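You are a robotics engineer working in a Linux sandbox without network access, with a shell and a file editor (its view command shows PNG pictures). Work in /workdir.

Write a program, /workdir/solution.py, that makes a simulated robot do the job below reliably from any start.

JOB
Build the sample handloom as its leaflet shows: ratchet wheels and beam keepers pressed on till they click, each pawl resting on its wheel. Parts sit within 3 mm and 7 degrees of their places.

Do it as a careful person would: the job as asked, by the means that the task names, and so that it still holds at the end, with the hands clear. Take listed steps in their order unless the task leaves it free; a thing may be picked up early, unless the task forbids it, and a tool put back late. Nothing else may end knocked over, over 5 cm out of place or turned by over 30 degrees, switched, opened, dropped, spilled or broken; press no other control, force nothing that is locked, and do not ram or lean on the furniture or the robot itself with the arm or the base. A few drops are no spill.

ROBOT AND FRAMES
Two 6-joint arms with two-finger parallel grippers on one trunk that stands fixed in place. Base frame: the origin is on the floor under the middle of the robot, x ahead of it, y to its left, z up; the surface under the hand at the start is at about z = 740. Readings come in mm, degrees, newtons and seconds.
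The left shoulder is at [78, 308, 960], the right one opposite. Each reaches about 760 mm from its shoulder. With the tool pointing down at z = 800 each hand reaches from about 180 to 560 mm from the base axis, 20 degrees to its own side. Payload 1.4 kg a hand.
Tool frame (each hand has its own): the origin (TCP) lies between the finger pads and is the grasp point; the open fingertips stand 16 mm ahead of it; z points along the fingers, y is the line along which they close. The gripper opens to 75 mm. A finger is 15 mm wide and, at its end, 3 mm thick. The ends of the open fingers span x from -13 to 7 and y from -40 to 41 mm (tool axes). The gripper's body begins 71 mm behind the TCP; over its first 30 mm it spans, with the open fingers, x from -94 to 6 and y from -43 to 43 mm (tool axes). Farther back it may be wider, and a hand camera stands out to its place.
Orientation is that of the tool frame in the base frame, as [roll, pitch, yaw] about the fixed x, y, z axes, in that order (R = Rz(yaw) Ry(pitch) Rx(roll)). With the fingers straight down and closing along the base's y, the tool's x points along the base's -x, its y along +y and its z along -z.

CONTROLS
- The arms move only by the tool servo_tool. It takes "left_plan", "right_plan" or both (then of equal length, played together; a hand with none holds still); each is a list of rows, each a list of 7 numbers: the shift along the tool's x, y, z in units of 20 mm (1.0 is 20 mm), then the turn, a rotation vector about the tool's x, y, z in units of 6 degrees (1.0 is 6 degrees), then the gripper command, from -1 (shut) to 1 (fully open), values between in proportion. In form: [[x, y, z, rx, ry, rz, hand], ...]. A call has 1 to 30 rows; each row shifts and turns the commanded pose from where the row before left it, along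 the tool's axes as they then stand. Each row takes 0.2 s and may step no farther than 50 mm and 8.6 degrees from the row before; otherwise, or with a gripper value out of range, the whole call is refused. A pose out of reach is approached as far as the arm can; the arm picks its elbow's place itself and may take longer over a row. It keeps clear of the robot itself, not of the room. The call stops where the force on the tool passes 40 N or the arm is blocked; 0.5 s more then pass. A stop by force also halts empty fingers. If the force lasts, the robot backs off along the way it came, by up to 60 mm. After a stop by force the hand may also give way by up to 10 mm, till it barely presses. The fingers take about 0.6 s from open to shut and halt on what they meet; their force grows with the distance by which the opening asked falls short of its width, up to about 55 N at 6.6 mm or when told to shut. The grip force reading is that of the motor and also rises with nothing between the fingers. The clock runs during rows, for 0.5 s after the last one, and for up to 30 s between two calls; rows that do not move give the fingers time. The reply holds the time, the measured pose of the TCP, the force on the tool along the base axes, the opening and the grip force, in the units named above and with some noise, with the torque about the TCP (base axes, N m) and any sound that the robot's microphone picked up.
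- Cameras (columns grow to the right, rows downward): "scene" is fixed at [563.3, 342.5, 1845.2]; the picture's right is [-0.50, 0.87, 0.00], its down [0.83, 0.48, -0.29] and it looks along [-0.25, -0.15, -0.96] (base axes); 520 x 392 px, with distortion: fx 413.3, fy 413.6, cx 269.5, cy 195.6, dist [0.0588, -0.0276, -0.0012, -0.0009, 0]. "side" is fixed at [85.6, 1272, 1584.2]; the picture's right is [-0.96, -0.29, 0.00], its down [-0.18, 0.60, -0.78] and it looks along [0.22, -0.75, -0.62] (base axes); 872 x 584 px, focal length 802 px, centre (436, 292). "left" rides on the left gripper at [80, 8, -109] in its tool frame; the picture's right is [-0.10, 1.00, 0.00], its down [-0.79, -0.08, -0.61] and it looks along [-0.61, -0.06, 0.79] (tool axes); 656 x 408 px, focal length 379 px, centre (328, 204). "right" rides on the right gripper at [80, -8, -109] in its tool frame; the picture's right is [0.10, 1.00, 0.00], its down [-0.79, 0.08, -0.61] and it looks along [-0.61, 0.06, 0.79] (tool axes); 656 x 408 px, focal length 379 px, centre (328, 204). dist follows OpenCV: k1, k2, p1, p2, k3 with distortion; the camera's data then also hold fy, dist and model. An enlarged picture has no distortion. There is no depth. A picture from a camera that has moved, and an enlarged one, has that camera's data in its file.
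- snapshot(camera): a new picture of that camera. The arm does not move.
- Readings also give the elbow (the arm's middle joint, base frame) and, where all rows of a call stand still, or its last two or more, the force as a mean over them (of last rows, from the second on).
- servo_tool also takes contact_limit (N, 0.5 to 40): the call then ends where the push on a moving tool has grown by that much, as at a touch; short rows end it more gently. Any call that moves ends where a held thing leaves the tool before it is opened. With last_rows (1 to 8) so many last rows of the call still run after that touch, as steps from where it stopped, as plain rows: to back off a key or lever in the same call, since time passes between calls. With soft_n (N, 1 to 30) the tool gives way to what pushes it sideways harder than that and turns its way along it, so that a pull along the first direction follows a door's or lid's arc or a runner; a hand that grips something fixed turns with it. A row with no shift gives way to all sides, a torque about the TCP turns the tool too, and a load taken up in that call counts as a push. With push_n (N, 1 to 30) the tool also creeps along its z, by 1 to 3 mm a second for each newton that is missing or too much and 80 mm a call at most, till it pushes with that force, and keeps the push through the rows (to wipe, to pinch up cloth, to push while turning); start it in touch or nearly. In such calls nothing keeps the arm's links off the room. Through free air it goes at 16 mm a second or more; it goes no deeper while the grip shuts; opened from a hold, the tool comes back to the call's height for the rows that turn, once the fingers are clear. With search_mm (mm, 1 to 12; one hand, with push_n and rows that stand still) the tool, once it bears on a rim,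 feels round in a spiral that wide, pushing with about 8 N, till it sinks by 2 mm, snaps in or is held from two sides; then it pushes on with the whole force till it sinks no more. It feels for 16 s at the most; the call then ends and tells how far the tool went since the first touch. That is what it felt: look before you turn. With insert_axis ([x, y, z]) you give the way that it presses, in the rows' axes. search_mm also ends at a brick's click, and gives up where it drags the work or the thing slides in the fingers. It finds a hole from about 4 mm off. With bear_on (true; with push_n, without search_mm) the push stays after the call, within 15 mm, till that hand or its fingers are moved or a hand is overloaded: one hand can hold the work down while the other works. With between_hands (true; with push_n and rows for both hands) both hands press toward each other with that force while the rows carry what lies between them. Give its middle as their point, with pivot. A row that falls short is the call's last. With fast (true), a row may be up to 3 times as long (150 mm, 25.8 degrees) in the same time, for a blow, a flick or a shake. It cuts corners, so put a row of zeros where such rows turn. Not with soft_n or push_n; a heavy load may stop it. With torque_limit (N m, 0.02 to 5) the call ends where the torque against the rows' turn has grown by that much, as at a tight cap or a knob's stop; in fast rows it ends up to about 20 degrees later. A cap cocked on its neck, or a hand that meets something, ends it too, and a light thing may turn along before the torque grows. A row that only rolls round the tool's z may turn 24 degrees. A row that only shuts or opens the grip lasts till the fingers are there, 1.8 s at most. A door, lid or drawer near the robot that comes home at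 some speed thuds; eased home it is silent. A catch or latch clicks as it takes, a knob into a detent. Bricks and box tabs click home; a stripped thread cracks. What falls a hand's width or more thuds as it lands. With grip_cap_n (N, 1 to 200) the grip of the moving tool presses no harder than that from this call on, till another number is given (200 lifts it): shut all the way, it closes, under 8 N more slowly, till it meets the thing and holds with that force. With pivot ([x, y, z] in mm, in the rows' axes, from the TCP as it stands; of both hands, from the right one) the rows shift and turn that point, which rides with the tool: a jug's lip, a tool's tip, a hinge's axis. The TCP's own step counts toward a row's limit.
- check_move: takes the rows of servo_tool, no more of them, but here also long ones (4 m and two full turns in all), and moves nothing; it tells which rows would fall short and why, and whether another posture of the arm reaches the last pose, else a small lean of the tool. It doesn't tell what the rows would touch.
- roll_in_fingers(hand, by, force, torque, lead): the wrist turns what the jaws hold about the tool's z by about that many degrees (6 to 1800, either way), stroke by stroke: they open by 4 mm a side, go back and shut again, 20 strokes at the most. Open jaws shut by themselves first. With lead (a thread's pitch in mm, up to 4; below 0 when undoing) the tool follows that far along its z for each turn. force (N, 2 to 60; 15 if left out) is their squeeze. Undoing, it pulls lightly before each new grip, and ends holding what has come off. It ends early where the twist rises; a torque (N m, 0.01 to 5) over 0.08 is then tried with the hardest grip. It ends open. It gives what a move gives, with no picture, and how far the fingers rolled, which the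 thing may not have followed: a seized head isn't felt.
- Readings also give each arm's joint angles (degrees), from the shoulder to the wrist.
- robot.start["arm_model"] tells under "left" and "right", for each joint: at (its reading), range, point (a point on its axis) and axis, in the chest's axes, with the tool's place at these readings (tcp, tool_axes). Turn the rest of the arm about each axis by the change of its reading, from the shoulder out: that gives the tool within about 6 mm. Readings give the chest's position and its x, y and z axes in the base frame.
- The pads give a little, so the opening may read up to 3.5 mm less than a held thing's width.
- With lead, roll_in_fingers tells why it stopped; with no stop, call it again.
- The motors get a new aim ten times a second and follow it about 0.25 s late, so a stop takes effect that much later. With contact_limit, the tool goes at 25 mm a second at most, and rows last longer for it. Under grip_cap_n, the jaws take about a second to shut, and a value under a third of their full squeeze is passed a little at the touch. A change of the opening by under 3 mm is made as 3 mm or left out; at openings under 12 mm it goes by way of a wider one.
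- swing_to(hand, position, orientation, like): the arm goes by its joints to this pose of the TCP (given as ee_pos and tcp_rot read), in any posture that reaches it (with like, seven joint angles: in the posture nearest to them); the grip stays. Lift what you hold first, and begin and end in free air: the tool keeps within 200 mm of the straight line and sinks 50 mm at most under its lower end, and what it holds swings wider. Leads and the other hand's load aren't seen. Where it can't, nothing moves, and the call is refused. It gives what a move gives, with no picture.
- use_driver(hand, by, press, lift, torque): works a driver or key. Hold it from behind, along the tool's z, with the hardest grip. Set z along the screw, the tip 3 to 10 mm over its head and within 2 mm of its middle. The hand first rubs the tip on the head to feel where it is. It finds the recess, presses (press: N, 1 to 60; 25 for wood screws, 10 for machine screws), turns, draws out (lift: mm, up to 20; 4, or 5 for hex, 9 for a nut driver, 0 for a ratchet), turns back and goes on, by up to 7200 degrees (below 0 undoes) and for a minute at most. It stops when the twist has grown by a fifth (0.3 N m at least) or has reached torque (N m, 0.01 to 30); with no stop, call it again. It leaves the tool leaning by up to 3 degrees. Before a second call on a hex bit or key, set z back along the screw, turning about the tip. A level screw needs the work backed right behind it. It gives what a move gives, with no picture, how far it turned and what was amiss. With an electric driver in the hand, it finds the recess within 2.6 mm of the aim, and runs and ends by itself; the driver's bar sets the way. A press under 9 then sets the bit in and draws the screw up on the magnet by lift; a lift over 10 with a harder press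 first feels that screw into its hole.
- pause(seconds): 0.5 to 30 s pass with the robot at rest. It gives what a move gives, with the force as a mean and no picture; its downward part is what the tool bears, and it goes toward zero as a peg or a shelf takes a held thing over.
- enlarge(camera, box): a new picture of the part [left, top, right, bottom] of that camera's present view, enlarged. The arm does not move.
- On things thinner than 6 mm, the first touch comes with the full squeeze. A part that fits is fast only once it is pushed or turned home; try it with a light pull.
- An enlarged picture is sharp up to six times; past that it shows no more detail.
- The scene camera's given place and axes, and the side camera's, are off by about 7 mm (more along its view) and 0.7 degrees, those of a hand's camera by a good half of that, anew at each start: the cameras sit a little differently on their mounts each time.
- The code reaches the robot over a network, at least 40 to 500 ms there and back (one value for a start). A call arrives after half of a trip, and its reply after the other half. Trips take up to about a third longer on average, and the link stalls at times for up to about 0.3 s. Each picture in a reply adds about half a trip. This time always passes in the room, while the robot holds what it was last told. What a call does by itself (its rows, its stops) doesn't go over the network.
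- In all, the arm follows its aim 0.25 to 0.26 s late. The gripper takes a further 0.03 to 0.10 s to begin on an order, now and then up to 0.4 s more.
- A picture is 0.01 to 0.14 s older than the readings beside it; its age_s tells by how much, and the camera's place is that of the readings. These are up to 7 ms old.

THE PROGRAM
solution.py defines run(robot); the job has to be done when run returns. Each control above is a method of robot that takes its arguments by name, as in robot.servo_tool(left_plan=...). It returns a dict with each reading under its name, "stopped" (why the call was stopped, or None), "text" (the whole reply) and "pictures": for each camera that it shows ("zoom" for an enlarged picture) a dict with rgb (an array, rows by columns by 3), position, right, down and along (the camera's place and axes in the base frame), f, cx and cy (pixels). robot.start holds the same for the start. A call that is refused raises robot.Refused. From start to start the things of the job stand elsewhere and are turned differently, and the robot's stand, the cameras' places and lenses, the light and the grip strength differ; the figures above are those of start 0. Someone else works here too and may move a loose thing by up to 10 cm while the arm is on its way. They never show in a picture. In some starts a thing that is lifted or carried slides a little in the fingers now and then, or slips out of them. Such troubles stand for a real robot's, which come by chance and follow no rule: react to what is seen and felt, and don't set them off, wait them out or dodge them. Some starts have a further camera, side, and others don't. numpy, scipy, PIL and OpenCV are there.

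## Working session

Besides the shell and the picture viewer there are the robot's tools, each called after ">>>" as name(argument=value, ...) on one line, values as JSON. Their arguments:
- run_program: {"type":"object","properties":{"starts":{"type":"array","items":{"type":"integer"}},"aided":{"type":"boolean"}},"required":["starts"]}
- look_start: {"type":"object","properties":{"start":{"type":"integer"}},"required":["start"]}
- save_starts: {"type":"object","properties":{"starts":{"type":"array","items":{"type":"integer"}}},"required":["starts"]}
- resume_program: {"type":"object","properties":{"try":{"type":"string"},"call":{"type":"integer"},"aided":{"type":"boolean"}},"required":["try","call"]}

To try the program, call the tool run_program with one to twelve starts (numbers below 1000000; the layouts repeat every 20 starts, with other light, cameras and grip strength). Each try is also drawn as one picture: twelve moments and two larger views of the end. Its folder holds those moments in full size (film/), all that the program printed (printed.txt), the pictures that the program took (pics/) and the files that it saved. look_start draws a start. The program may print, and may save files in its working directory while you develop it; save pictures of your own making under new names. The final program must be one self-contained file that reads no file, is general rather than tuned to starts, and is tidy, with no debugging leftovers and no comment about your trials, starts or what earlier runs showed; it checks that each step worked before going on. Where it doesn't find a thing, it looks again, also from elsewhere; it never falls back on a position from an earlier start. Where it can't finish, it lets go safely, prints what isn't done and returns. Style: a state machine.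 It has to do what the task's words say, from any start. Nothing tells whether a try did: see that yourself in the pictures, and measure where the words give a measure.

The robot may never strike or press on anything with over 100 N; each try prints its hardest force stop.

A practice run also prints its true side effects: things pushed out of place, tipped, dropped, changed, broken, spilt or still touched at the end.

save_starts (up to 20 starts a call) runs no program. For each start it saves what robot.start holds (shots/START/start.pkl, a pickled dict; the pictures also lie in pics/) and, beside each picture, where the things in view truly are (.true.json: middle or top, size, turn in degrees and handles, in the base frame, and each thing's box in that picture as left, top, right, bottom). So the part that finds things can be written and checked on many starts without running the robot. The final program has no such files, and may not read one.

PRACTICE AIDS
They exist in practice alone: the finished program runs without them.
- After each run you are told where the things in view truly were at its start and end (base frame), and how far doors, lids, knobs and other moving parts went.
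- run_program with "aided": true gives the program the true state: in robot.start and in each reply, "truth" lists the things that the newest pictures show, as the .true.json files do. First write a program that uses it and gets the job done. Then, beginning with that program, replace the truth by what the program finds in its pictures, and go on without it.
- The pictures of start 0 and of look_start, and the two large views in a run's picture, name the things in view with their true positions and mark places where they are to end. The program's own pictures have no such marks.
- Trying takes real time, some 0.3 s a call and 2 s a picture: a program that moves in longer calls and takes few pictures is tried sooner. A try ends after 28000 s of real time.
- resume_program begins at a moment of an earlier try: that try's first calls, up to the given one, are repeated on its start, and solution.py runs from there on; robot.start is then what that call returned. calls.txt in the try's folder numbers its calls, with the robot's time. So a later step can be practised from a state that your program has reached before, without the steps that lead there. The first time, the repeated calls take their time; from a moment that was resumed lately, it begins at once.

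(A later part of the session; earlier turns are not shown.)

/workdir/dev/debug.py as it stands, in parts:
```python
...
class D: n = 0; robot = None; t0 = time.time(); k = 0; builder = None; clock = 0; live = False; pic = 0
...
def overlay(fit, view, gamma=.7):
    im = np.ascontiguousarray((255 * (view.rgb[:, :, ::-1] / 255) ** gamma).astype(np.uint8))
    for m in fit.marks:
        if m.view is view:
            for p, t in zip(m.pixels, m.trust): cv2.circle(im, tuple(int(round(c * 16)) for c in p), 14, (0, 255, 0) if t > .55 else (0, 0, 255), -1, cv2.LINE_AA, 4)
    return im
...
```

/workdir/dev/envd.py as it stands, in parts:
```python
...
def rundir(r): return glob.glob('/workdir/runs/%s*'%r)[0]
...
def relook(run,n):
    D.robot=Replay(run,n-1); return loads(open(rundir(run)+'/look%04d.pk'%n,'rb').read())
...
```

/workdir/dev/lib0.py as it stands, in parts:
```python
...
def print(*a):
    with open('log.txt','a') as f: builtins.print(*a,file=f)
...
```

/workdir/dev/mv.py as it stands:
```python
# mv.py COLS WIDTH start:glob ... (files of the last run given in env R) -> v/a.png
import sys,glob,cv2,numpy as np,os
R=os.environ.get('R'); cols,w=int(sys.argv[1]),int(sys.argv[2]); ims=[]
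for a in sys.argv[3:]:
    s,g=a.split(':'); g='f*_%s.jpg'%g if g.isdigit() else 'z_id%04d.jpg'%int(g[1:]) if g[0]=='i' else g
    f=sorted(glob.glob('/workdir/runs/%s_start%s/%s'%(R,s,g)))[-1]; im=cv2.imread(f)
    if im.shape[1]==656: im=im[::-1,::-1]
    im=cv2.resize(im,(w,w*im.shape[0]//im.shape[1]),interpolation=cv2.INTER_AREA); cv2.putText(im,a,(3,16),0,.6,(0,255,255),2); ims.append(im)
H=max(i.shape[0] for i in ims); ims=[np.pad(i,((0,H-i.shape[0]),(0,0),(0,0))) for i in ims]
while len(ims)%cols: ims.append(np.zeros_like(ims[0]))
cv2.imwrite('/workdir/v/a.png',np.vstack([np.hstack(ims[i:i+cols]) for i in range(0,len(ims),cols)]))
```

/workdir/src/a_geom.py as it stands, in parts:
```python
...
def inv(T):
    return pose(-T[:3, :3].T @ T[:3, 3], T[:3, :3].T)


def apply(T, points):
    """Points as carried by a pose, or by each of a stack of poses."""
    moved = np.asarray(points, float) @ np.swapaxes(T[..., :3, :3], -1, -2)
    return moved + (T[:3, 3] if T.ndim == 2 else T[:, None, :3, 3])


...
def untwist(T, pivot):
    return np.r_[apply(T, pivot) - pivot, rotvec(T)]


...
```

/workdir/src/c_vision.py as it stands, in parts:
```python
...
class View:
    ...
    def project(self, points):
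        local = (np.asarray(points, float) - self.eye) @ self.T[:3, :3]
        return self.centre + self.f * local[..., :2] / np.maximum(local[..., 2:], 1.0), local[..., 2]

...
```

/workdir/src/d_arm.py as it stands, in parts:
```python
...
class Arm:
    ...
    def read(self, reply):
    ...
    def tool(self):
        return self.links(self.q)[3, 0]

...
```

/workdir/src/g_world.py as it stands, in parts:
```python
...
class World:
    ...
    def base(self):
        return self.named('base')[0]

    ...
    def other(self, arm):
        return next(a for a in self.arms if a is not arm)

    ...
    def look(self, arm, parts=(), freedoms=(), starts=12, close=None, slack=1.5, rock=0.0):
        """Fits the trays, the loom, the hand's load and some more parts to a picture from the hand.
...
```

```bash
cd /workdir; awk '$1>=1255 && $1<=1380' runs/056_start172/log.txt | grep -vE "   fit " | sed -E 's/ +/ /g' | cut -c1-110 | awk 'NR<75'
```

```text
1255 hover [-1 1] at [ 2.3 -3.4 83.2] tilt [-3.5 -9.7 0. ] F [ 6. -0.9 3.2] 
1256 L at [ 3.2 -1.9 79.3] tilt [ -3.4 -10.1 -0.1] F [-0.7 -1. -0.5] 
1257 L at [ 3.6 -2.7 78. ] tilt [ -3.4 -10.1 -0.2] F [3.1 1. 2.4] 
1258 L at [ 3.5 -1.8 75.2] tilt [ -3.4 -10.1 -0.1] F [0.6 0.6 0.9] 
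1259 L at [ 7.6 -2.5 75.3] tilt [ -3.4 -10.9 -0.2] F [ 1.3 -0.2 0.9] 
1260 B4 at [ 5.1 2.3 73.9] tilt [-2.6 -9.9 -0.2] F [-4.2 -1.6 1.1] 
1261 B4 at [ 4.6 4.2 74.2] tilt [-2.8 -9.9 -0.5] F [ 1.8 -0.7 5.8] 
1262 B4 at [ 4.4 6. 74.5] tilt [ -3. -10. -0.5] F [ 2.4 -0.6 6.6] 
1263 L at [ 3.1 7.3 77.2] tilt [-3.6 -9.8 0. ] F [ 0.8 -0.4 -0.1] 
1264 L at [ 3.5 -3.1 78.3] tilt [-3.9 -9.9 -0. ] F [1.2 1.6 0.5] 
1265 L at [ 3.3 -2.5 77.3] tilt [-3.9 -9.9 -0. ] F [0.3 0.6 0.4] 
1266 L at [ 3.1 -2.4 76.2] tilt [-3.9 -9.9 0.1] F [0.9 1.1 0.5] 
1267 L at [ 5.2 -2.5 75.9] tilt [ -3.9 -10.2 -0. ] F [-0.2 0.7 0.8] 
1268 B4 at [ 3.1 2.8 74.3] tilt [-2.7 -9.6 -0.1] F [ 0.6 -0.2 3. ] 
1269 B4[-0.5 -0. ] at [ 2.7 5.2 74.4] tilt [ -3. -10.1 -0.5] F [ 2.7 -1.2 5.3] 
1270 B4[-1. -0.] at [ 1.3 5.4 74.2] tilt [ -2.9 -10. -0.7] F [-2.6 -1.1 1.5] 
1271 B4[-1.5 -0. ] at [-0.2 5.1 74.2] tilt [ -3. -10. -1.] F [-1.7 -2.1 3.8] 
1272 B4[-2. -0.] at [-1.4 5.1 74.1] tilt [-3. -9.8 -1. ] F [ 2.7 -0.6 5.1] 
1273 B4[-2.5 -0. ] at [-3.4 4.8 73.8] tilt [-3. -9.5 -1.3] F [ 1.2 -1. 5.5] 
1274 B4[-3. -0.] at [-5.2 4.9 74. ] tilt [-3. -9.4 -1.3] F [ 2.8 -1. 7.9] 
1275 B4[-3.5 -0. ] at [-7.8 5.2 73.9] tilt [-2.9 -8.8 -1.5] F [4.2 0.2 7.1] 
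1276 B4[-4. -0.] at [-9.2 5.4 73.7] tilt [-3. -8.4 -1.6] F [ 4.6 -2.2 7.1] 
1277 B5[-0.8 -0. ] at [-7.4 8.2 74.1] tilt [ -3. -10.4 -0.9] F [-1.6 -0.6 4.6] 
1278 B5[-0.8 -0. ] at [-9.3 11. 73.9] tilt [-2.8 -0.1 -0.6] F [-5.1 -0.3 3.2] 
1279 B8 at [-7.7 13.8 73.1] tilt [-2.7 -0.3 -0.5] F [ 0.9 -2.6 8.9] 
1280 B8 at [-7.2 13.6 73.2] tilt [-2.7 -0.3 -0.4] F [-1.7 -1.4 8.2] 
1281 B4[0.5 0. ] at [-4. 12.4 74.1] tilt [-3.1 -0.6 -0.3] F [-4.4 -1.2 0.8] 
1282 B4[1. 0.] at [-2.6 12.8 74.2] tilt [-3.2 -0.8 0. ] F [-2.6 -1. 2.9] 
1283 B4[1.5 0. ] at [ 0.1 12.7 74.2] tilt [-3.3 -1.4 0.3] F [ 1.6 -0.3 3.2] 
1284 B4[2. 0.] at [ 7.6 14.6 73.7] tilt [-2.8 -2.7 0.1] F [-0.9 0.2 0.6] 
1285 B4[2.5 0. ] at [11.1 15.7 73.7] tilt [-2.8 -3. 0.4] F [ 0.1 -0. 1. ] 
1286 B5[0.8 0. ] at [12.4 16.2 73. ] tilt [-2.6 -0.8 0.1] F [-1.9 -0.6 3.6] 
1287 B5[0.8 0. ] at [12.9 16. 72.9] tilt [-2.6 -0.6 0.1] F [-1.9 -0.3 4.6] 
1288 B8 at [12.1 17.7 72.1] tilt [-2.1 -0.4 0. ] F [ 2.9 0.4 10.5] 
1289 B8 at [11.6 17.1 72.1] tilt [-2.1 -0.4 0. ] F [ 0.5 -0.1 8.9] 
1289 ATTEMPT heddle False
1290 B0 at [10.6 13.3 73.9] tilt [-3. -0.4 0. ] F [-1.1 0.2 0.2] 
1291 L at [ 9. 15.6 83. ] tilt [-3. 0.2 0.2] F [-1.6 0.3 -1.1] 
1296 measure shift [ 0.7 -0.3 -0.2] at [ 1.9 10.6 81.4] tilt [ 5.2 -10. 0.3] F [1.3 0.1 0. ] 
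1298 hover [-1 -1] at [ 3.3 4.3 84. ] tilt [ 3.6 -10.2 0.1] F [-4.7 -0.4 -3. ] 
1299 L at [ 5. 3.2 81. ] tilt [ 3.6 -10.4 0.3] F [-1.2 0.9 0.2] 
1300 L at [ 4.3 3.1 78.8] tilt [ 3.6 -10.3 0.2] F [-0.4 0.2 0.3] 
1301 L at [ 4.1 3. 75.8] tilt [ 3.6 -10.3 0.2] F [-0.3 0. 0.4] 
1302 L at [ 2.2 3.4 72. ] tilt [ 3.6 -10.1 0.1] F [0.5 0.1 0.4] 
1303 L at [ 4.2 3.1 71.3] tilt [ 3.6 -10.4 0.3] F [0.8 1. 0.6] 
1304 L at [ 4. 2.3 68.9] tilt [ 3.6 -10.4 0.3] F [ 0.2 0.7 -0.1] 
1305 L at [ 1.5 2.3 64.8] tilt [ 3.6 -0.3 0. ] F [-2. -0.1 -1.9] 
1306 L at [ 1.8 2.8 63.4] tilt [ 3.6 -0.4 -0.1] F [ 1.9 -0.4 0.4] 
1307 L at [ 3.4 3. 63.6] tilt [ 3.6 -1. -0. ] F [ 1.2 -1. 2.3] 
1308 B4 at [ 4.2 3.9 63.3] tilt [ 3.8 -0.1 -0.2] F [-4.5 -0.5 1.3] 
1309 B4 at [ 4.7 4.3 63.5] tilt [ 3.8 0. -0.2] F [-2.6 -1. 1.5] 
1310 B4[-0.5 -0. ] at [ 5. 6.1 66.5] tilt [0.8 0. 0. ] F [ 1.7 -1.5 4.4] 
1311 B4[-1. -0.] at [ 0.5 6.1 66.5] tilt [ 0.7 0.7 -0.3] F [-3.7 -1.3 1.2] 
1312 B4[-1.5 -0. ] at [-1.6 6.1 66.5] tilt [ 0.7 1. -0.3] F [-1. -0.4 2.3] 
1313 B4[-2. -0.] at [-2.4 5.8 66.6] tilt [ 0.6 1.1 -0.5] F [-0.7 -1.7 3.9] 
1314 B4[-2.5 -0. ] at [-3.7 6.2 66.8] tilt [ 0.5 1.2 -0.7] F [ 1.8 -0.9 4.5] 
1315 B4[-3. -0.] at [-6.4 5.6 67.2] tilt [ 0.5 1.7 -0.7] F [ 0.4 -0.8 4.6] 
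1316 B4[-3.5 -0. ] at [-11.8 5.4 65.1] tilt [ 0.4 2.8 -0.9] F [1.1 0.7 2. ] 
1317 B5[-0.8 -0. ] at [-9.3 6.6 61.2] tilt [ 0.3 0.1 -0.5] F [ 2.9 -1. 2.4] 
1318 B5[-0.8 -0. ] at [-9.1 7. 60.8] tilt [ 0.1 -0.1 -0.5] F [ 1.8 -0.9 2.7] 
1319 B8 at [-8. 6.5 60.1] tilt [-0.1 -0.2 -0.4] F [-1.4 -0. 5.8] 
1320 B8 at [-7.9 4.2 60.1] tilt [-0.4 -0.2 -0.5] F [3.2 1.8 7.2] 
1321 B4[-0. -0.5] at [-7.5 1.2 60.7] tilt [-0.7 -0.1 -0.2] F [-1. 1.7 2. ] 
1322 B4[-0. -1.] at [-7.8 -0. 61. ] tilt [-0.9 -0.1 -0.3] F [-1.2 2.7 0.8] 
1323 B4[-0. -1.5] at [-7.5 -3.4 60.7] tilt [-1.5 0.1 -0.4] F [-2.2 1.8 1.5] 
1324 B4[-0. -2.] at [-8. -6.5 60.7] tilt [-2.1 0.1 -0.4] F [-0.9 -0.3 0.8] 
1325 B4[-0. -2.5] at [-8.6 -9.8 60.4] tilt [-2.7 0.2 -0.3] F [1.7 1.1 1.2] 
1326 B5[-0. -0.8] at [ -8. -12.8 61.4] tilt [-0.9 -0.2 0.1] F [-0.3 2.2 4.9] 
1327 B5[-0. -0.8] at [ -8. -12.8 61.5] tilt [-0.9 -0.1 0.1] F [-1.9 1.2 3.2] 
1328 B8 at [ -8.1 -11. 61.2] tilt [-0.6 0.2 0.1] F [-0.2 1.1 7.5] 
1329 B8 at [ -8.4 -11.3 61.2] tilt [-0.6 0.3 -0. ] F [-0.1 1.8 6.3] 
1330 B4[0.5 0. ] at [ -6.8 -11.8 61.8] tilt [-0.5 -0.1 -0. ] F [0.1 1.8 2.5] 
1331 B4[1. 0.] at [ -6.1 -11.5 62. ] tilt [-0.5 -0.2 0.1] F [-1.9 0.7 2.2] 
1332 B4[1.5 0. ] at [ 0.7 -11. 62.2] tilt [-0.3 -1.4 0.4] F [0. 1.1 3.4] 
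```

```bash
cd /workdir; grep -E "hover|measure|ATTEMPT|PLAN" runs/056_start172/log.txt | awk '$1>=1235 && $1<=1780' | sed -E 's/ +/ /g' | cut -c1-120; grep -E "   fit " runs/056_start172/log.txt | awk '$1>=1240 && $1<=1300' | sed -E 's/ +/ /g' | cut -c1-420; grep -n -A8 "def heddle_shape\|def post_shape" src/b_models.py
```

```text
1246 PLAN heddle 0.3 [('left', 'place')]
1254 measure shift [ 0.5 -0.6 -0.4] at [ 2.8 -10.1 88.2] tilt [-2.9 -9. 0.2] F [ 1.4 -0.6 -0.2] 
1255 hover [-1 1] at [ 2.3 -3.4 83.2] tilt [-3.5 -9.7 0. ] F [ 6. -0.9 3.2] 
1289 ATTEMPT heddle False
1296 measure shift [ 0.7 -0.3 -0.2] at [ 1.9 10.6 81.4] tilt [ 5.2 -10. 0.3] F [1.3 0.1 0. ] 
1298 hover [-1 -1] at [ 3.3 4.3 84. ] tilt [ 3.6 -10.2 0.1] F [-4.7 -0.4 -3. ] 
1374 ATTEMPT heddle False
1381 measure shift [ 1. 0.2 -0.1] at [ 3.3 -2.9 83.4] tilt [-5.5 -9.8 -0.6] F [ 1.6 -0.3 -0.3] 
1383 hover [-1 1] at [ 2. -2.6 83.5] tilt [-3.5 -9.8 0.1] F [-1.5 0.4 -1.4] 
1469 ATTEMPT heddle False
1475 measure shift [ 1. -0.3 -0.2] at [ 3.8 -0.4 86.3] tilt [ 2. -9.8 0.1] F [1.8 0.4 0.4] 
1476 hover [-1 -1] at [ 3.8 2. 85. ] tilt [ 3.3 -10. -0.2] F [-1.7 -0.3 -0.6] 
1540 ATTEMPT heddle False
1546 measure shift [ 0.9 0.1 -0. ] at [ 2.9 -0.1 86.3] tilt [ -2.9 -10.2 -0.3] F [-0.7 1.5 -0.9] 
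1548 hover [-1 1] at [ 3.4 -2.6 84.3] tilt [-3.3 -9.9 0.1] F [-0.8 1.2 -0.7] 
1636 ATTEMPT heddle False
1643 measure shift [ 1.1 -0.4 -0.3] at [ 3.3 -2.3 87.8] tilt [ 2.5 -9.6 -0.3] F [ 2.2 0.3 -0.2] 
1645 hover [-1 -1] at [ 3.8 1.9 84.1] tilt [ 3.3 -9.9 0.1] F [ 1.2 -0.6 -0.3] 
1723 ATTEMPT heddle False
1729 measure shift [ 1. 0. -0.2] at [ 3.9 -0.4 85.9] tilt [ -3.2 -10. 0.1] F [ 4.8 -0.4 2.2] 
1730 hover [-1 1] at [ 3.5 -1.6 84.4] tilt [ -3.2 -10. 0.1] F [-0.4 1. 0.7] 
1778 ATTEMPT heddle True
1246 fit 174 sc 226 cam [-0.7 0.2 -0.5] 0.4 | frame tray 0.96/167 [ 0.2 -0.2 0. ] 0.0 | base 0.97/159 [-0.2 0. 0. ] 0.0 | plain side 0.91/90 | rail 0.94/93 | cloth beam 1.00/5 | warp beam 0.66/89 | keeper 0.92/62 | heddle 0.98/62 [-0.3 -0.1 -0.3] 0.5 1.6s
1248 fit 175 sc 342 cam [-0. 0.3 -0.1] 0.4 | frame tray 0.97/134 [-0.3 0.3 0. ] 0.2 | base 0.77/35 [-0.1 -0.2 0. ] 0.0 | plain side 0.98/131 | post 0.97/35 | rail 0.95/132 | rail 0.98/160 | cloth beam 0.66/104 | warp beam 0.93/160 | keeper 0.93/57 | keeper 0.81/57 | heddle 0.97/62 [ 1.1 1.4 -1.8] 1.5 0.6s
1254 fit 176 sc 1159 cam [ 3.7 -0.9 0.6] 0.6 | frame tray 0.94/176 [-0.2 0.2 0. ] 0.3 | base 0.71/137 [0.9 0.4 0. ] 0.0 | plain side 0.93/398 | pinned side 0.92/317 | post 0.83/168 | post 0.93/68 | rail 0.92/453 | rail 0.97/388 | cloth beam 0.78/228 | warp beam 0.86/478 | wheel 0.91/68 | wheel 0.75/16 | keeper 0.75/102 | keeper 0.78/63 | keeper 0.95/121 | keeper 0.90/182 | pawl 0.80/198 | pawl 0.92/49 | heddle 0.87/3
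1296 fit 177 sc 1136 cam [-1.3 0.8 -0.4] 0.3 | frame tray 0.94/213 [ 0.1 -0.3 0. ] 0.1 | base 0.74/140 [-0. -0.1 0. ] 0.0 | plain side 0.91/376 | pinned side 0.91/316 | post 0.80/176 | post 0.94/82 | rail 0.94/432 | rail 0.96/369 | cloth beam 0.75/186 | warp beam 0.88/477 | wheel 0.90/62 | wheel 0.88/16 | keeper 0.73/94 | keeper 0.76/58 | keeper 0.91/117 | keeper 0.85/175 | pawl 0.81/193 | pawl 0.89/45 | heddle 0.87/
```

```bash
cd /workdir; ls runs/056_start172 | grep -E "^f.*_(125[0-9]|129[0-9]|137[6-9]|138[0-9]).jpg" | tr '\n' ' '; R=056 python3 dev/mv.py 3 520 172:1251 172:1252 172:1253 172:1294 172:1295 172:1296
```

```text
f0176_1252.jpg f0176_1253.jpg f0176_1254.jpg f0177_1294.jpg f0177_1295.jpg f0177_1296.jpg f0178_1379.jpg f0178_1380.jpg f0178_1381.jpg Traceback (most recent call last):
  File "/workdir/dev/mv.py", line 6, in <module>
    f=sorted(glob.glob('/workdir/runs/%s_start%s/%s'%(R,s,g)))[-1]; im=cv2.imread(f)
      ~~~~~~~~~~~~~~~~~~~~~~~~~~~~~~~~~~~~~~~~~~~~~~~~~~~~~~~~^^^^
IndexError: list index out of range
```

View /workdir/v/a.png

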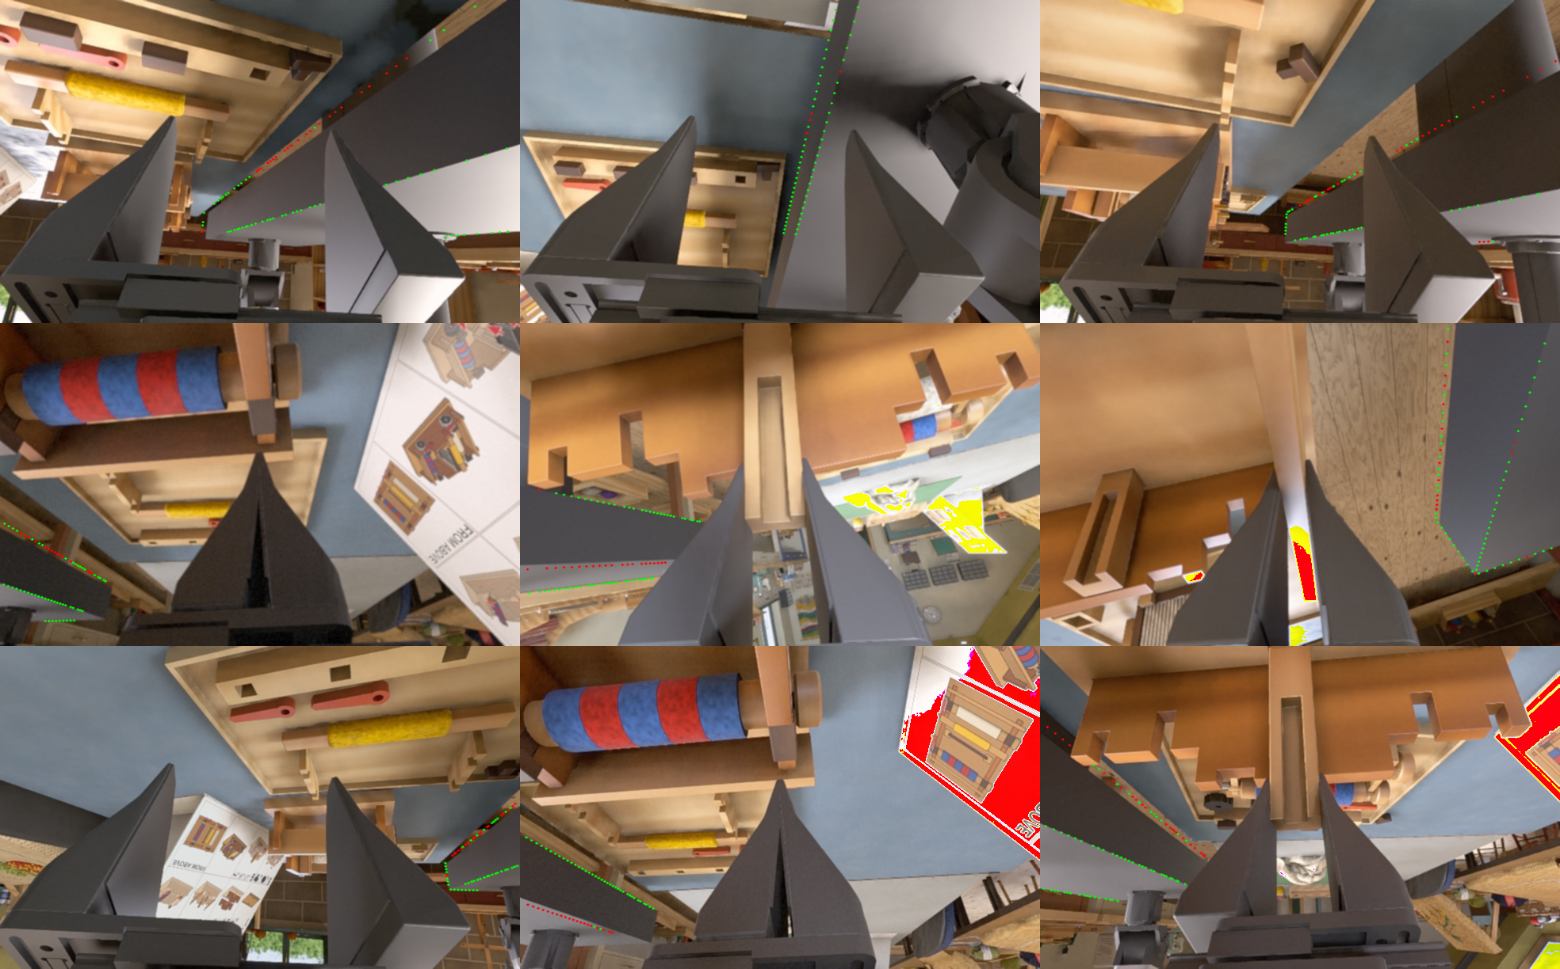

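```bash
cd /workdir; R=056 python3 dev/mv.py 3 520 172:1252 172:1253 172:1254 172:1379 172:1380 172:1381; grep -n -A12 "def heddle\|def post" src/b_models.py | head -40; grep -n "'heddle'\|'post'" src/b_models.py
```

```text
111:    'post': Shape([box((-12, 12), (-10, 10), (0, 40), WOOD), box((-12, 12), (-10, 2), (40, 110), WOOD)]
113:    'heddle': Shape([box((-61.5, 61.5), (-5, 5), zs, BROWN) for zs in ((0, 12.5), (77.3, 90))]
135:                   ('rail', flat(0, -144, 9)), ('heddle', flat(0, -186, 9)),
136:                   ('post', flat(-122, -210, 9, 90)), ('post', flat(122, -210, 9, 90))],
```

View /workdir/v/a.png

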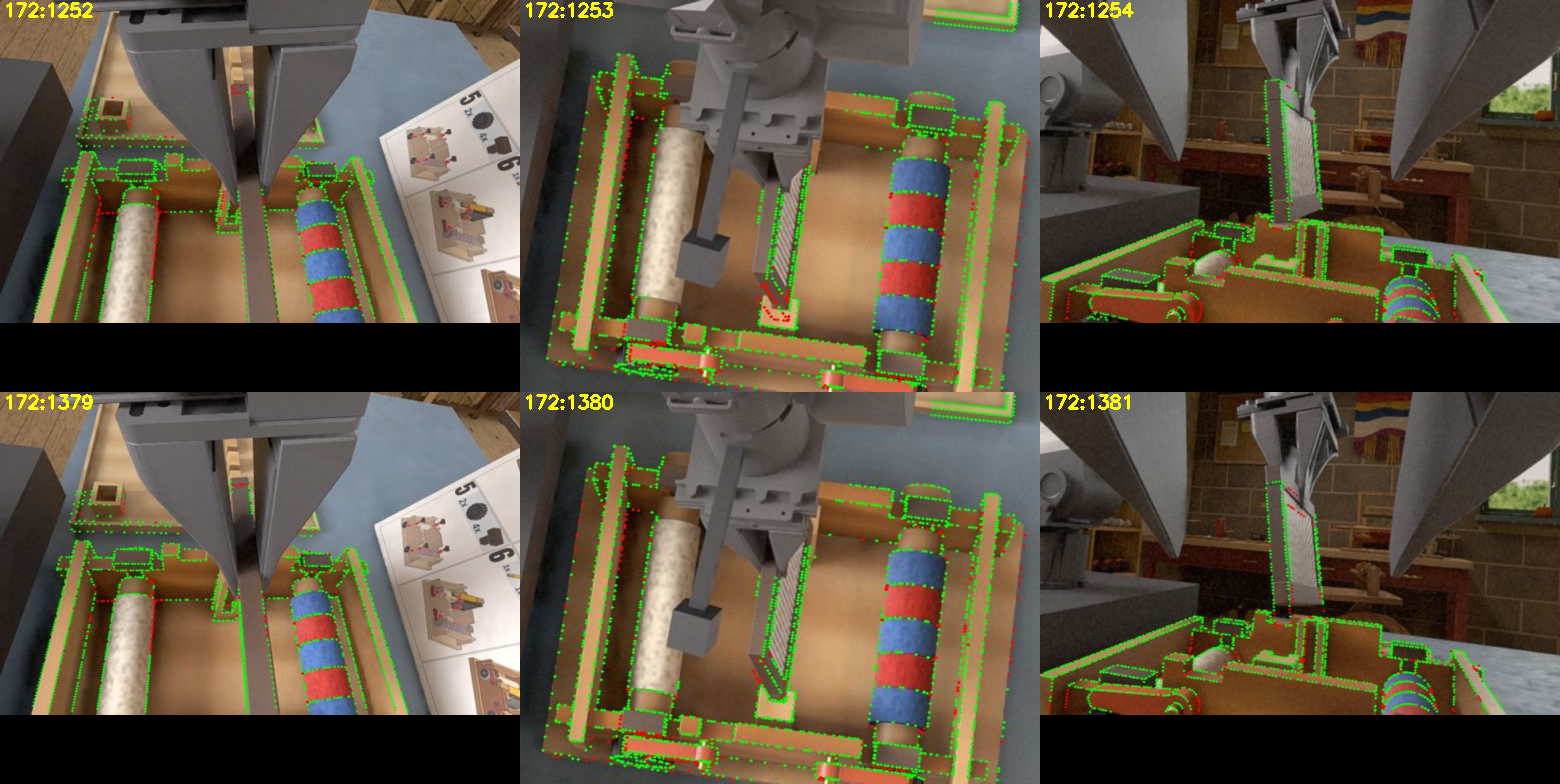

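```bash
cd /workdir; for d in runs/05[1246]_start*; do echo -n "${d#runs/}:$(grep -c 'ATTEMPT heddle' $d/log.txt) "; done | sed 's/_start/_/g'; echo; cat > dev/t.py <<'EOF'
exec(open('/workdir/dev/envd.py').read())
run='056_start172'
for f in sorted(glob.glob(rundir(run)+'/look*.pk')):
    n=int(os.path.basename(f)[4:8])
    if 1240<n<1790:
        w,a,k=relook(run,n); arm=a[0]
        if arm.load:
            s=untwist(arm.grip@inv(arm.flush),np.zeros(3)); print(n,s[:3],np.degrees(s[3:]), 'other',w.other(arm).watching,(inv(w.base.T)@w.other(arm).tool@w.other(arm).mount)[:3,3], (inv(w.base.T)@arm.tool)[:3,:3].round(1).tolist())
EOF
python3 dev/t.py;  awk '$1>=1383 && $1<=1780' runs/056_start172/log.txt | grep -E "  (B8|L|hover)|ATT" | sed -E 's/ +/ /g; s/ tilt.*//; s/ at //' | awk '/hover/{n=0} {n++; if (n>4 && n<34 || /ATT|hover/) printf "%s; ", $0} /ATT/{print ""}' | sed -E 's/[0-9]{4} (L|B8)/\1/g' | cut -c1-700
```

```text
051_72:1 051_73:1 051_77:1 051_78:1 051_79:1 051_86:1 051_87:0 051_89:1 051_95:1 051_96:1 051_98:0 051_99:1 052_100:0 052_101:1 052_102:1 052_103:0 052_105:0 052_107:1 052_108:1 052_110:0 052_111:24 052_114:0 052_116:0 052_98:0 054_140:1 054_143:1 054_145:1 054_146:1 054_147:1 054_148:1 054_152:1 054_153:0 054_154:1 054_156:1 054_159:1 054_98:1 056_160:1 056_163:1 056_165:2 056_168:0 056_169:1 056_171:1 056_172:7 056_173:1 056_174:1 056_176:0 056_178:0 056_179:1 
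1246 [0. 0. 0.] [0. 0. 0.] other False [-339.2 -693.7  342.1] [[-1.0, -0.0, -0.0], [-0.0, 1.0, -0.0], [0.0, -0.0, -1.0]]
1248 [-0.1 -0.2  0.2] [-0.   0.8 -0.2] other False [-338.4 -694.   342.1] [[-0.0, -1.0, -0.0], [-1.0, 0.0, 0.0], [-0.0, 0.0, -1.0]]
1252 [ 0.1 -0.2  2.1] [ 0.  -0.5 -0.3] other True [  63.7 -317.6  167.9] [[-0.0, -1.0, 0.2], [-1.0, 0.0, -0.1], [0.1, -0.2, -1.0]]
1294 [ 7.9 -0.2  1.4] [-0.3 -0.7 -0.4] other True [  62.2 -318.5  167.6] [[-0.0, -1.0, 0.2], [-1.0, 0.0, 0.0], [-0.0, -0.2, -1.0]]
1379 [ 3.6 -0.3  5.9] [-0.7 -2.6 -0.3] other True [  62.6 -318.2  167.5] [[-0.0, -1.0, 0.2], [-1.0, 0.0, -0.1], [0.1, -0.2, -1.0]]
1473 [-1.  -0.1  9.2] [-1.  -0.6 -0.3] other True [  63.1 -318.2  167. ] [[-0.0, -1.0, 0.2], [-1.0, 0.0, 0.0], [-0.0, -0.2, -1.0]]
1544 [ 0.8 -0.2  9.9] [-1.1  0.4 -0.3] other True [  62.8 -318.2  166.9] [[-0.0, -1.0, 0.2], [-1.0, 0.0, -0.0], [0.0, -0.2, -1.0]]
1641 [-1.7 -0.2 10.3] [-0.9  0.4 -0.2] other True [  63.3 -318.2  166.7] [[-0.0, -1.0, 0.2], [-1.0, 0.0, 0.1], [-0.1, -0.2, -1.0]]
1727 [ 1.1 -0.2  9.5] [-1.1  1.1 -0.3] other True [  62.7 -318.1  166.7] [[-0.0, -1.0, 0.2], [-1.0, -0.0, -0.0], [0.0, -0.2, -1.0]]
1383 hover [-1 1][ 2. -2.6 83.5]; L[ 3.6 -3.7 72.7]; L[ 3.4 -3.8 70.8]; L[ 3.1 -3.1 68.5]; L[ 1.6 -3. 63.7]; L[ 1.3 -3. 62.3]; L[ 0.5 -0.5 58.8]; L[ 1.9 -0.9 57.7]; B8[ 1.6 -1. 56.6]; B8[ 1.8 -1. 56.5]; B8[ 1.8 -2.1 56.5]; B8[-10.4 -5. 56.7]; B8[-10.5 -5. 56.7]; B8[-11.6 2.1 55.6]; B8[-11.9 1.1 55.9]; B8[ 5. -0.9 56.3]; B8[ 5. -1.8 56.3]; B8[ 3.7 -10.7 57.2]; B8[ 4. -11.1 57.1]; B8[-11.3 -11. 57. ]; B8[-11.3 -11.3 57. ]; B8[-12.8 4. 55.7]; B8[-12.8 4. 55.7]; 1469 ATTEMPT heddle False; 
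L[-10.5 -1.1 82.3]; 1476 hover [-1 -1][ 3.8 2. 85. ]; L[ 3.6 2.5 72.7]; L[ 4. 2.8 70.4]; L[ 3.2 2.8 67.7]; L[ 2.9 4.3 64.4]; L[ 1.3 3.8 62.8]; L[ 0.1 0.5 59.9]; L[ 0.8 0.5 57.7]; B8[-0.2 -1.7 56.3]; B8[-0.4 -3.8 56.1]; B8[-0.5 -5.3 56. ]; B8[-7.7 -8. 57. ]; B8[-6.8 -8.1 56.7]; B8[ -4.6 -10.9 56.5]; B8[ -4.1 -10.9 56.4]; B8[ 11.2 -11.1 57. ]; B8[ 11.1 -11.5 56.9]; B8[11.4 15.6 59.8]; B8[11.7 15.9 59.8]; B8[-16.1 16.6 59.3]; B8[-16.2 15.9 59.5]; 1540 ATTEMPT heddle False; 
L[-13.5 14. 83.1]; 1548 hover [-1 1][ 3.4 -2.6 84.3]; L[ 3.9 -3. 71.7]; L[ 4. -3.2 70.3]; L[ 4.2 -3.1 67.7]; L[ 2.8 -4.3 64.5]; L[ 0.4 -4.5 61.3]; L[-0.1 -1.8 58.8]; L[ 2.5 -1.1 56.6]; L[ 6.4 -3.9 55.6]; B8[ 7.5 -5.3 55.9]; B8[ 7.6 -6.2 55.9]; B8[-10.7 -10.3 56.6]; B8[-10.5 -10.3 56.6]; B8[-7.2 13.1 60. ]; B8[-7.1 13. 59.9]; B8[14.9 8.3 55.1]; B8[14.9 7.8 55. ]; B8[14.9 7.4 55.3]; B8[ 9.9 -12.6 55.6]; B8[ 9.5 -13. 55.7]; B8[ -8.8 -12.5 55.6]; B8[ -8.9 -13. 55.6]; B8[-9.7 4.5 54.4]; B8[-9.8 3.5 54.6]; 1636 ATTEMPT heddle False; 
L[-6. -3.5 84.6]; 1645 hover [-1 -1][ 3.8 1.9 84.1]; L[ 4. 3.2 72.6]; L[ 3.9 2.9 70.7]; L[ 2.8 3.4 68.6]; L[ 2.6 3.6 64.6]; L[ 2.3 3.8 63.2]; L[ 2.5 2.8 61.4]; L[ 4.8 1.4 61.6]; B8[ 4.7 6.1 61.3]; B8[ 5.2 7.6 61.2]; B8[-6.6 13.4 61.5]; B8[-4.8 13.6 61.2]; B8[-12.7 -10.4 57.3]; B8[-12.7 -10.4 57.3]; B8[11.1 -9.8 57.1]; B8[ 11.2 -10.3 57.1]; B8[ 11.1 -10.4 57.2]; B8[10.9 2.7 56.2]; B8[11.1 1.4 55.8]; B8[-7.9 -0.2 56.4]; B8[-8. -0.1 56.4]; B8[-8.6 -8.8 57.5]; B8[-8.2 -8.7 57.3]; 1723 ATTEMPT heddle False; 
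L[-8.1 -9.9 82.2]; 1730 hover [-1 1][ 3.5 -1.6 84.4]; L[ 3.8 -2.8 72.1]; L[ 3.8 -3. 70.3]; L[ 3.2 -3. 67.4]; L[ 1.9 -3.5 63.9]; L[ 1.8 -3.7 62.7]; L[-1.7 -1.7 59.3]; L[ 0.9 -1.3 56.9]; L[ 3.9 -3.8 55.9]; B8[ 5.3 -3.9 56. ]; B8[ 5.7 -4.2 55.7]; B8[-5.4 -8.7 55.7]; B8[-4.5 -8.9 55.6]; B8[-4.4 -9. 55.6]; B8[-9.7 5.7 35.9]; L[-1.3 2.3 23.1]; L[-1.5 1.7 14.1]; L[-1.1 1.9 10.1]; B8[-1.7 5.1 6.1]; L[-1.1 2.9 5.8]; L[-1. 2.4 5.3]; B8[-4.2 9.2 -4.4]; 1778 ATTEMPT heddle True; 
```

```bash
cd /workdir; cat > dev/t.py <<'EOF'
exec(open('/workdir/dev/envd.py').read())
D.quiet=True
run='056_start172'; ims=[]
for n in (1252,1294,1379,1473,1544,1641,1727):
    row=[]
    for mode in (0,1):
        w,a,k=relook(run,n); arm=a[0]
        if mode: arm.grip=arm.flush
        fit=w.look(*a,**k); s=untwist(arm.grip@inv(arm.flush),np.zeros(3))
        row.append('x %.1f z %.1f r %.1f sc %.0f sup %s'%(s[0],s[2],np.degrees(s[4]),fit.score,[(int((m.trust>.55).sum()),len(m.trust)) for m in fit.marks if m.thing is arm.load]))
        if n in (1252,1544):
            views=list(dict.fromkeys(m.view for m in fit.marks))
            for v in views[1:]:
                f2=type('F',(),{'marks':[m for m in fit.marks if m.thing is arm.load]}); im=overlay(f2,v); c=v.project(apply(arm.load.T,arm.load.shape.middle))[0].astype(int)
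                im=cv2.copyMakeBorder(im,150,150,150,150,0); ims.append(cv2.resize(im[c[1]+20:c[1]+280,c[0]+60:c[0]+240],None,fx=2,fy=2))
    print(n,' || '.join(row))
cv2.imwrite('v/a.png',np.vstack([np.hstack(ims[:4]),np.hstack(ims[4:])]))
EOF
timeout 550 python3 dev/t.py; sed -n 111,116p src/b_models.py
```

```text
1252 x 7.9 z 1.4 r -0.7 sc 1159 sup [(55, 62), (126, 160), (152, 161)] || x -2.4 z -0.8 r -0.4 sc 1166 sup [(56, 57), (98, 141), (156, 162)]
1294 x 3.6 z 5.9 r -2.6 sc 1136 sup [(79, 86), (122, 123), (120, 158)] || x 2.0 z 7.0 r -1.9 sc 1134 sup [(81, 88), (118, 121), (114, 158)]
1379 x -1.0 z 9.2 r -0.6 sc 1181 sup [(142, 153), (147, 158), (131, 161)] || x 1.6 z 5.5 r -1.1 sc 1165 sup [(79, 88), (141, 160), (139, 161)]
1473 x 0.8 z 9.9 r 0.4 sc 1152 sup [(148, 156), (120, 125), (132, 161)] || x 3.9 z 4.7 r 0.0 sc 1135 sup [(83, 89), (123, 127), (138, 161)]
1544 x -1.7 z 10.3 r 0.4 sc 1164 sup [(79, 87), (145, 154), (139, 162)] || x -1.0 z 8.9 r -0.1 sc 1164 sup [(79, 88), (143, 153), (135, 162)]
1641 x 1.1 z 9.5 r 1.1 sc 1143 sup [(147, 156), (120, 124), (127, 156)] || x 3.0 z 6.2 r 0.6 sc 1124 sup [(79, 87), (120, 126), (128, 157)]
1727 x -1.4 z 9.8 r 1.2 sc 1197 sup [(147, 155), (145, 153), (137, 160)] || x 0.3 z 7.3 r 2.1 sc 1173 sup [(79, 89), (143, 155), (130, 162)]
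    'post': Shape([box((-12, 12), (-10, 10), (0, 40), WOOD), box((-12, 12), (-10, 2), (40, 110), WOOD)]
                  + mirrored(lambda s: box((s * 5.6, s * 12), (2, 10), (40, 110), WOOD))),
    'heddle': Shape([box((-61.5, 61.5), (-5, 5), zs, BROWN) for zs in ((0, 12.5), (77.3, 90))]
                    + mirrored(lambda s: box((s * 52, s * 61.5), (-5, 5), (12.5, 77.3), BROWN))
                    + [box((-55, 55), (-1, 1), (5, 85), METAL, seen=False)]),
    'cloth beam': beam_shape([((-60, 60), 17, WHITE)]),
```

View /workdir/v/a.png

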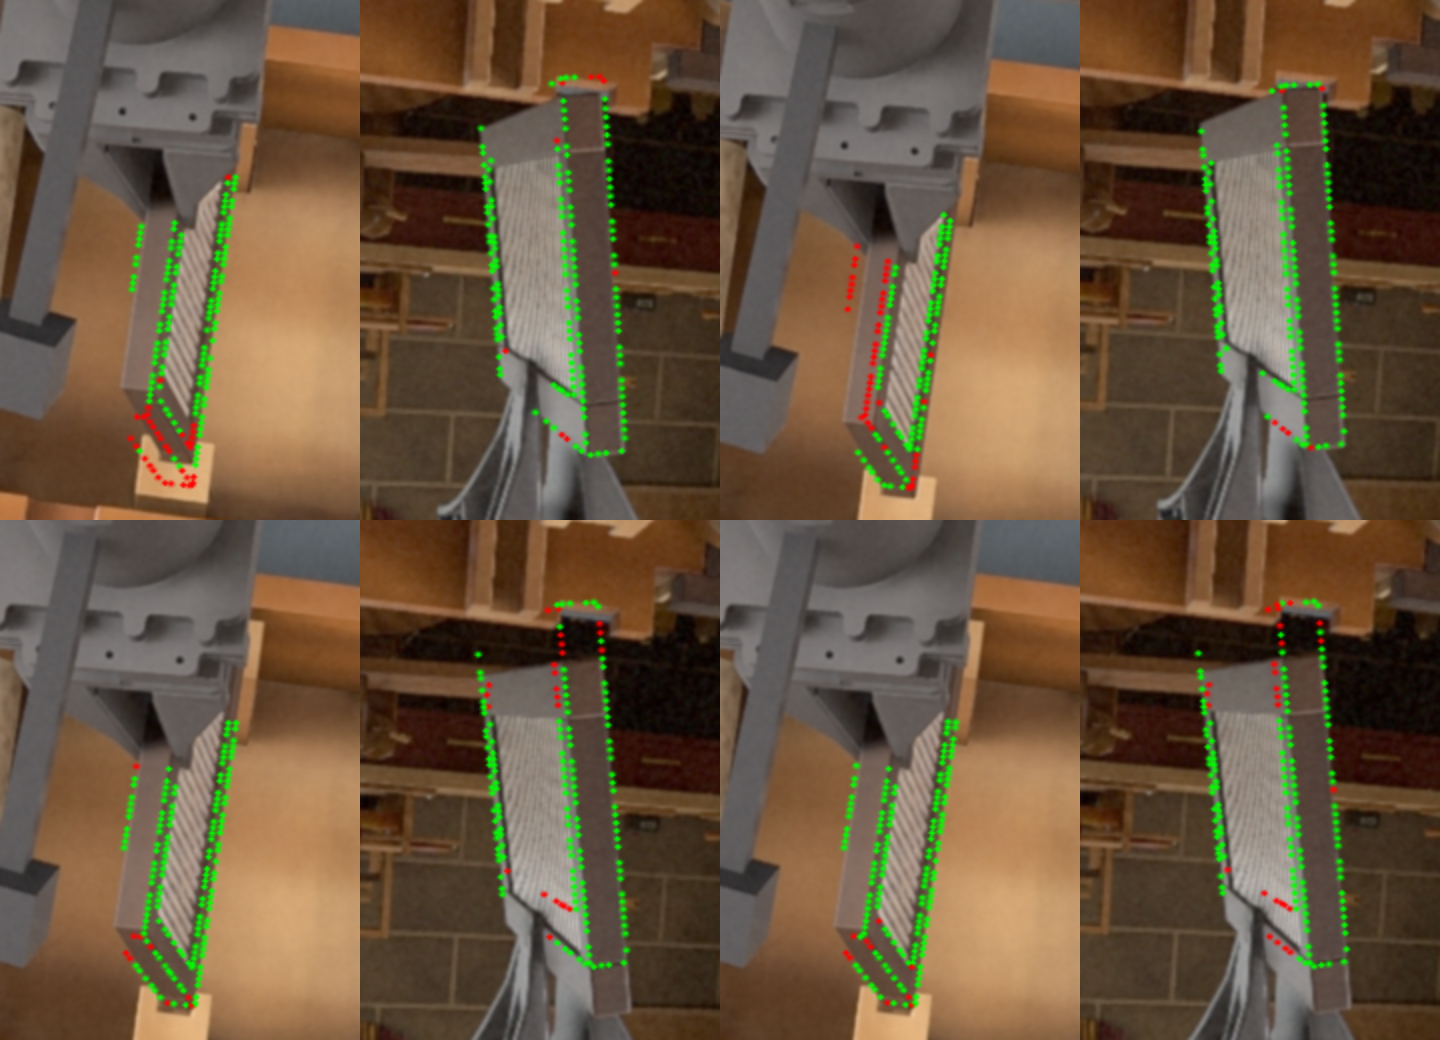

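```bash
cd /workdir && wc -l src/* && ls dev && cat dev/mk.py
```

```text
    11 src/0_head.py
   213 src/a_geom.py
   142 src/b_models.py
   352 src/c_vision.py
   281 src/d_arm.py
   121 src/e_plan.py
   396 src/f_loom.py
   471 src/g_world.py
   773 src/h_build.py
  2760 total
D.json
aims.py
arm0.pkl
arm1.py
arm2.py
cl.py
cols.pkl
debug.py
dims.py
drift.py
e1.py
e2.py
e3.py
e4.py
e5.py
e6.py
ed.py
env.py
envd.py
faces.py
fake.py
fing.py
fnd.py
fv.py
goodviews.pkl
idt.py
ins.sh
kin0.py
kp.py
ks.py
ks.sh
lg.sh
lib0.py
loc.py
loc2.py
loct.py
m.py
meas.py
mk.py
mv.py
offs.py
plan1.py
plib.py
pm.py
sum.sh
surv.py
sv.py
t.py
t2.py
tr.py
trayfit.py
trayviews.pk
wholes.pk
x1.py
x10.py
x11.py
x12.py
x13.py
x14.py
x2.py
x3.py
x4.py
x5.py
x6.py
x7.py
x8.py
x9.py
xlib.py
zv.py
# mk.py [final] [resume=RUN:CALL] [stop=expr] [exp=file]
import sys,glob,re,base64,json,os,cv2
a=dict((x.split('=',1)+[1])[:2] for x in sys.argv[1:])
src='\n\n'.join(open(f).read().strip('\n')+'\n' for f in sorted(glob.glob('/workdir/src/*.py')))
if 'final' not in a:
    b=src[src.index('class Builder'):]
    states=sorted(set(re.findall(r'self\.(\w+)\b(?!\(|\.|\[)',' '.join(re.findall(r'return .*',b))))&set(re.findall(r'def (\w+)\(self\)',b))|{'rise','recover','give_up'}); states=[x for x in states if x not in('held','part','places')]
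    head='\nSTATES=%r\nSTOP=%s\nEXPERIMENT=None\nRESUME=None\n'%(states,'lambda s,name:'+a['stop'] if 'stop' in a else None)
    if 'resume' in a:
        run,call=a['resume'].split(':'); d=glob.glob('/workdir/runs/%s*'%run)[0]
        f=sorted(glob.glob(d+'/state%04d_*.pk'%int(call.split('_')[0])),key=os.path.getmtime); f=[x for x in f if '_' not in call or x.endswith(call.split('_',1)[1]+'.pk')][0]
        start=d.split('start')[-1]; cams={}
        for c in('scene','left','right'):
            g=[x for x in sorted(glob.glob('/workdir/runs/*_start%s/pics/000_%s.json'%(start,c)))][0]
            j=json.load(open(g)); j['rgb']=cv2.imread(g[:-4]+'png').shape; cams[c]=j
        head+='RESUME=%r\nCAMS=%r\n'%(base64.b64encode(open(f,'rb').read()),cams); print('resume',os.path.basename(d),os.path.basename(f))
    src+=head+open('/workdir/dev/debug.py').read()
    if 'exp' in a: src+='\n'+open(a['exp']).read()
compile(src,'s','exec'); open(a.get('out','/workdir/solution.py'),'w').write(src); print(len(src.split('\n')),'lines')
```

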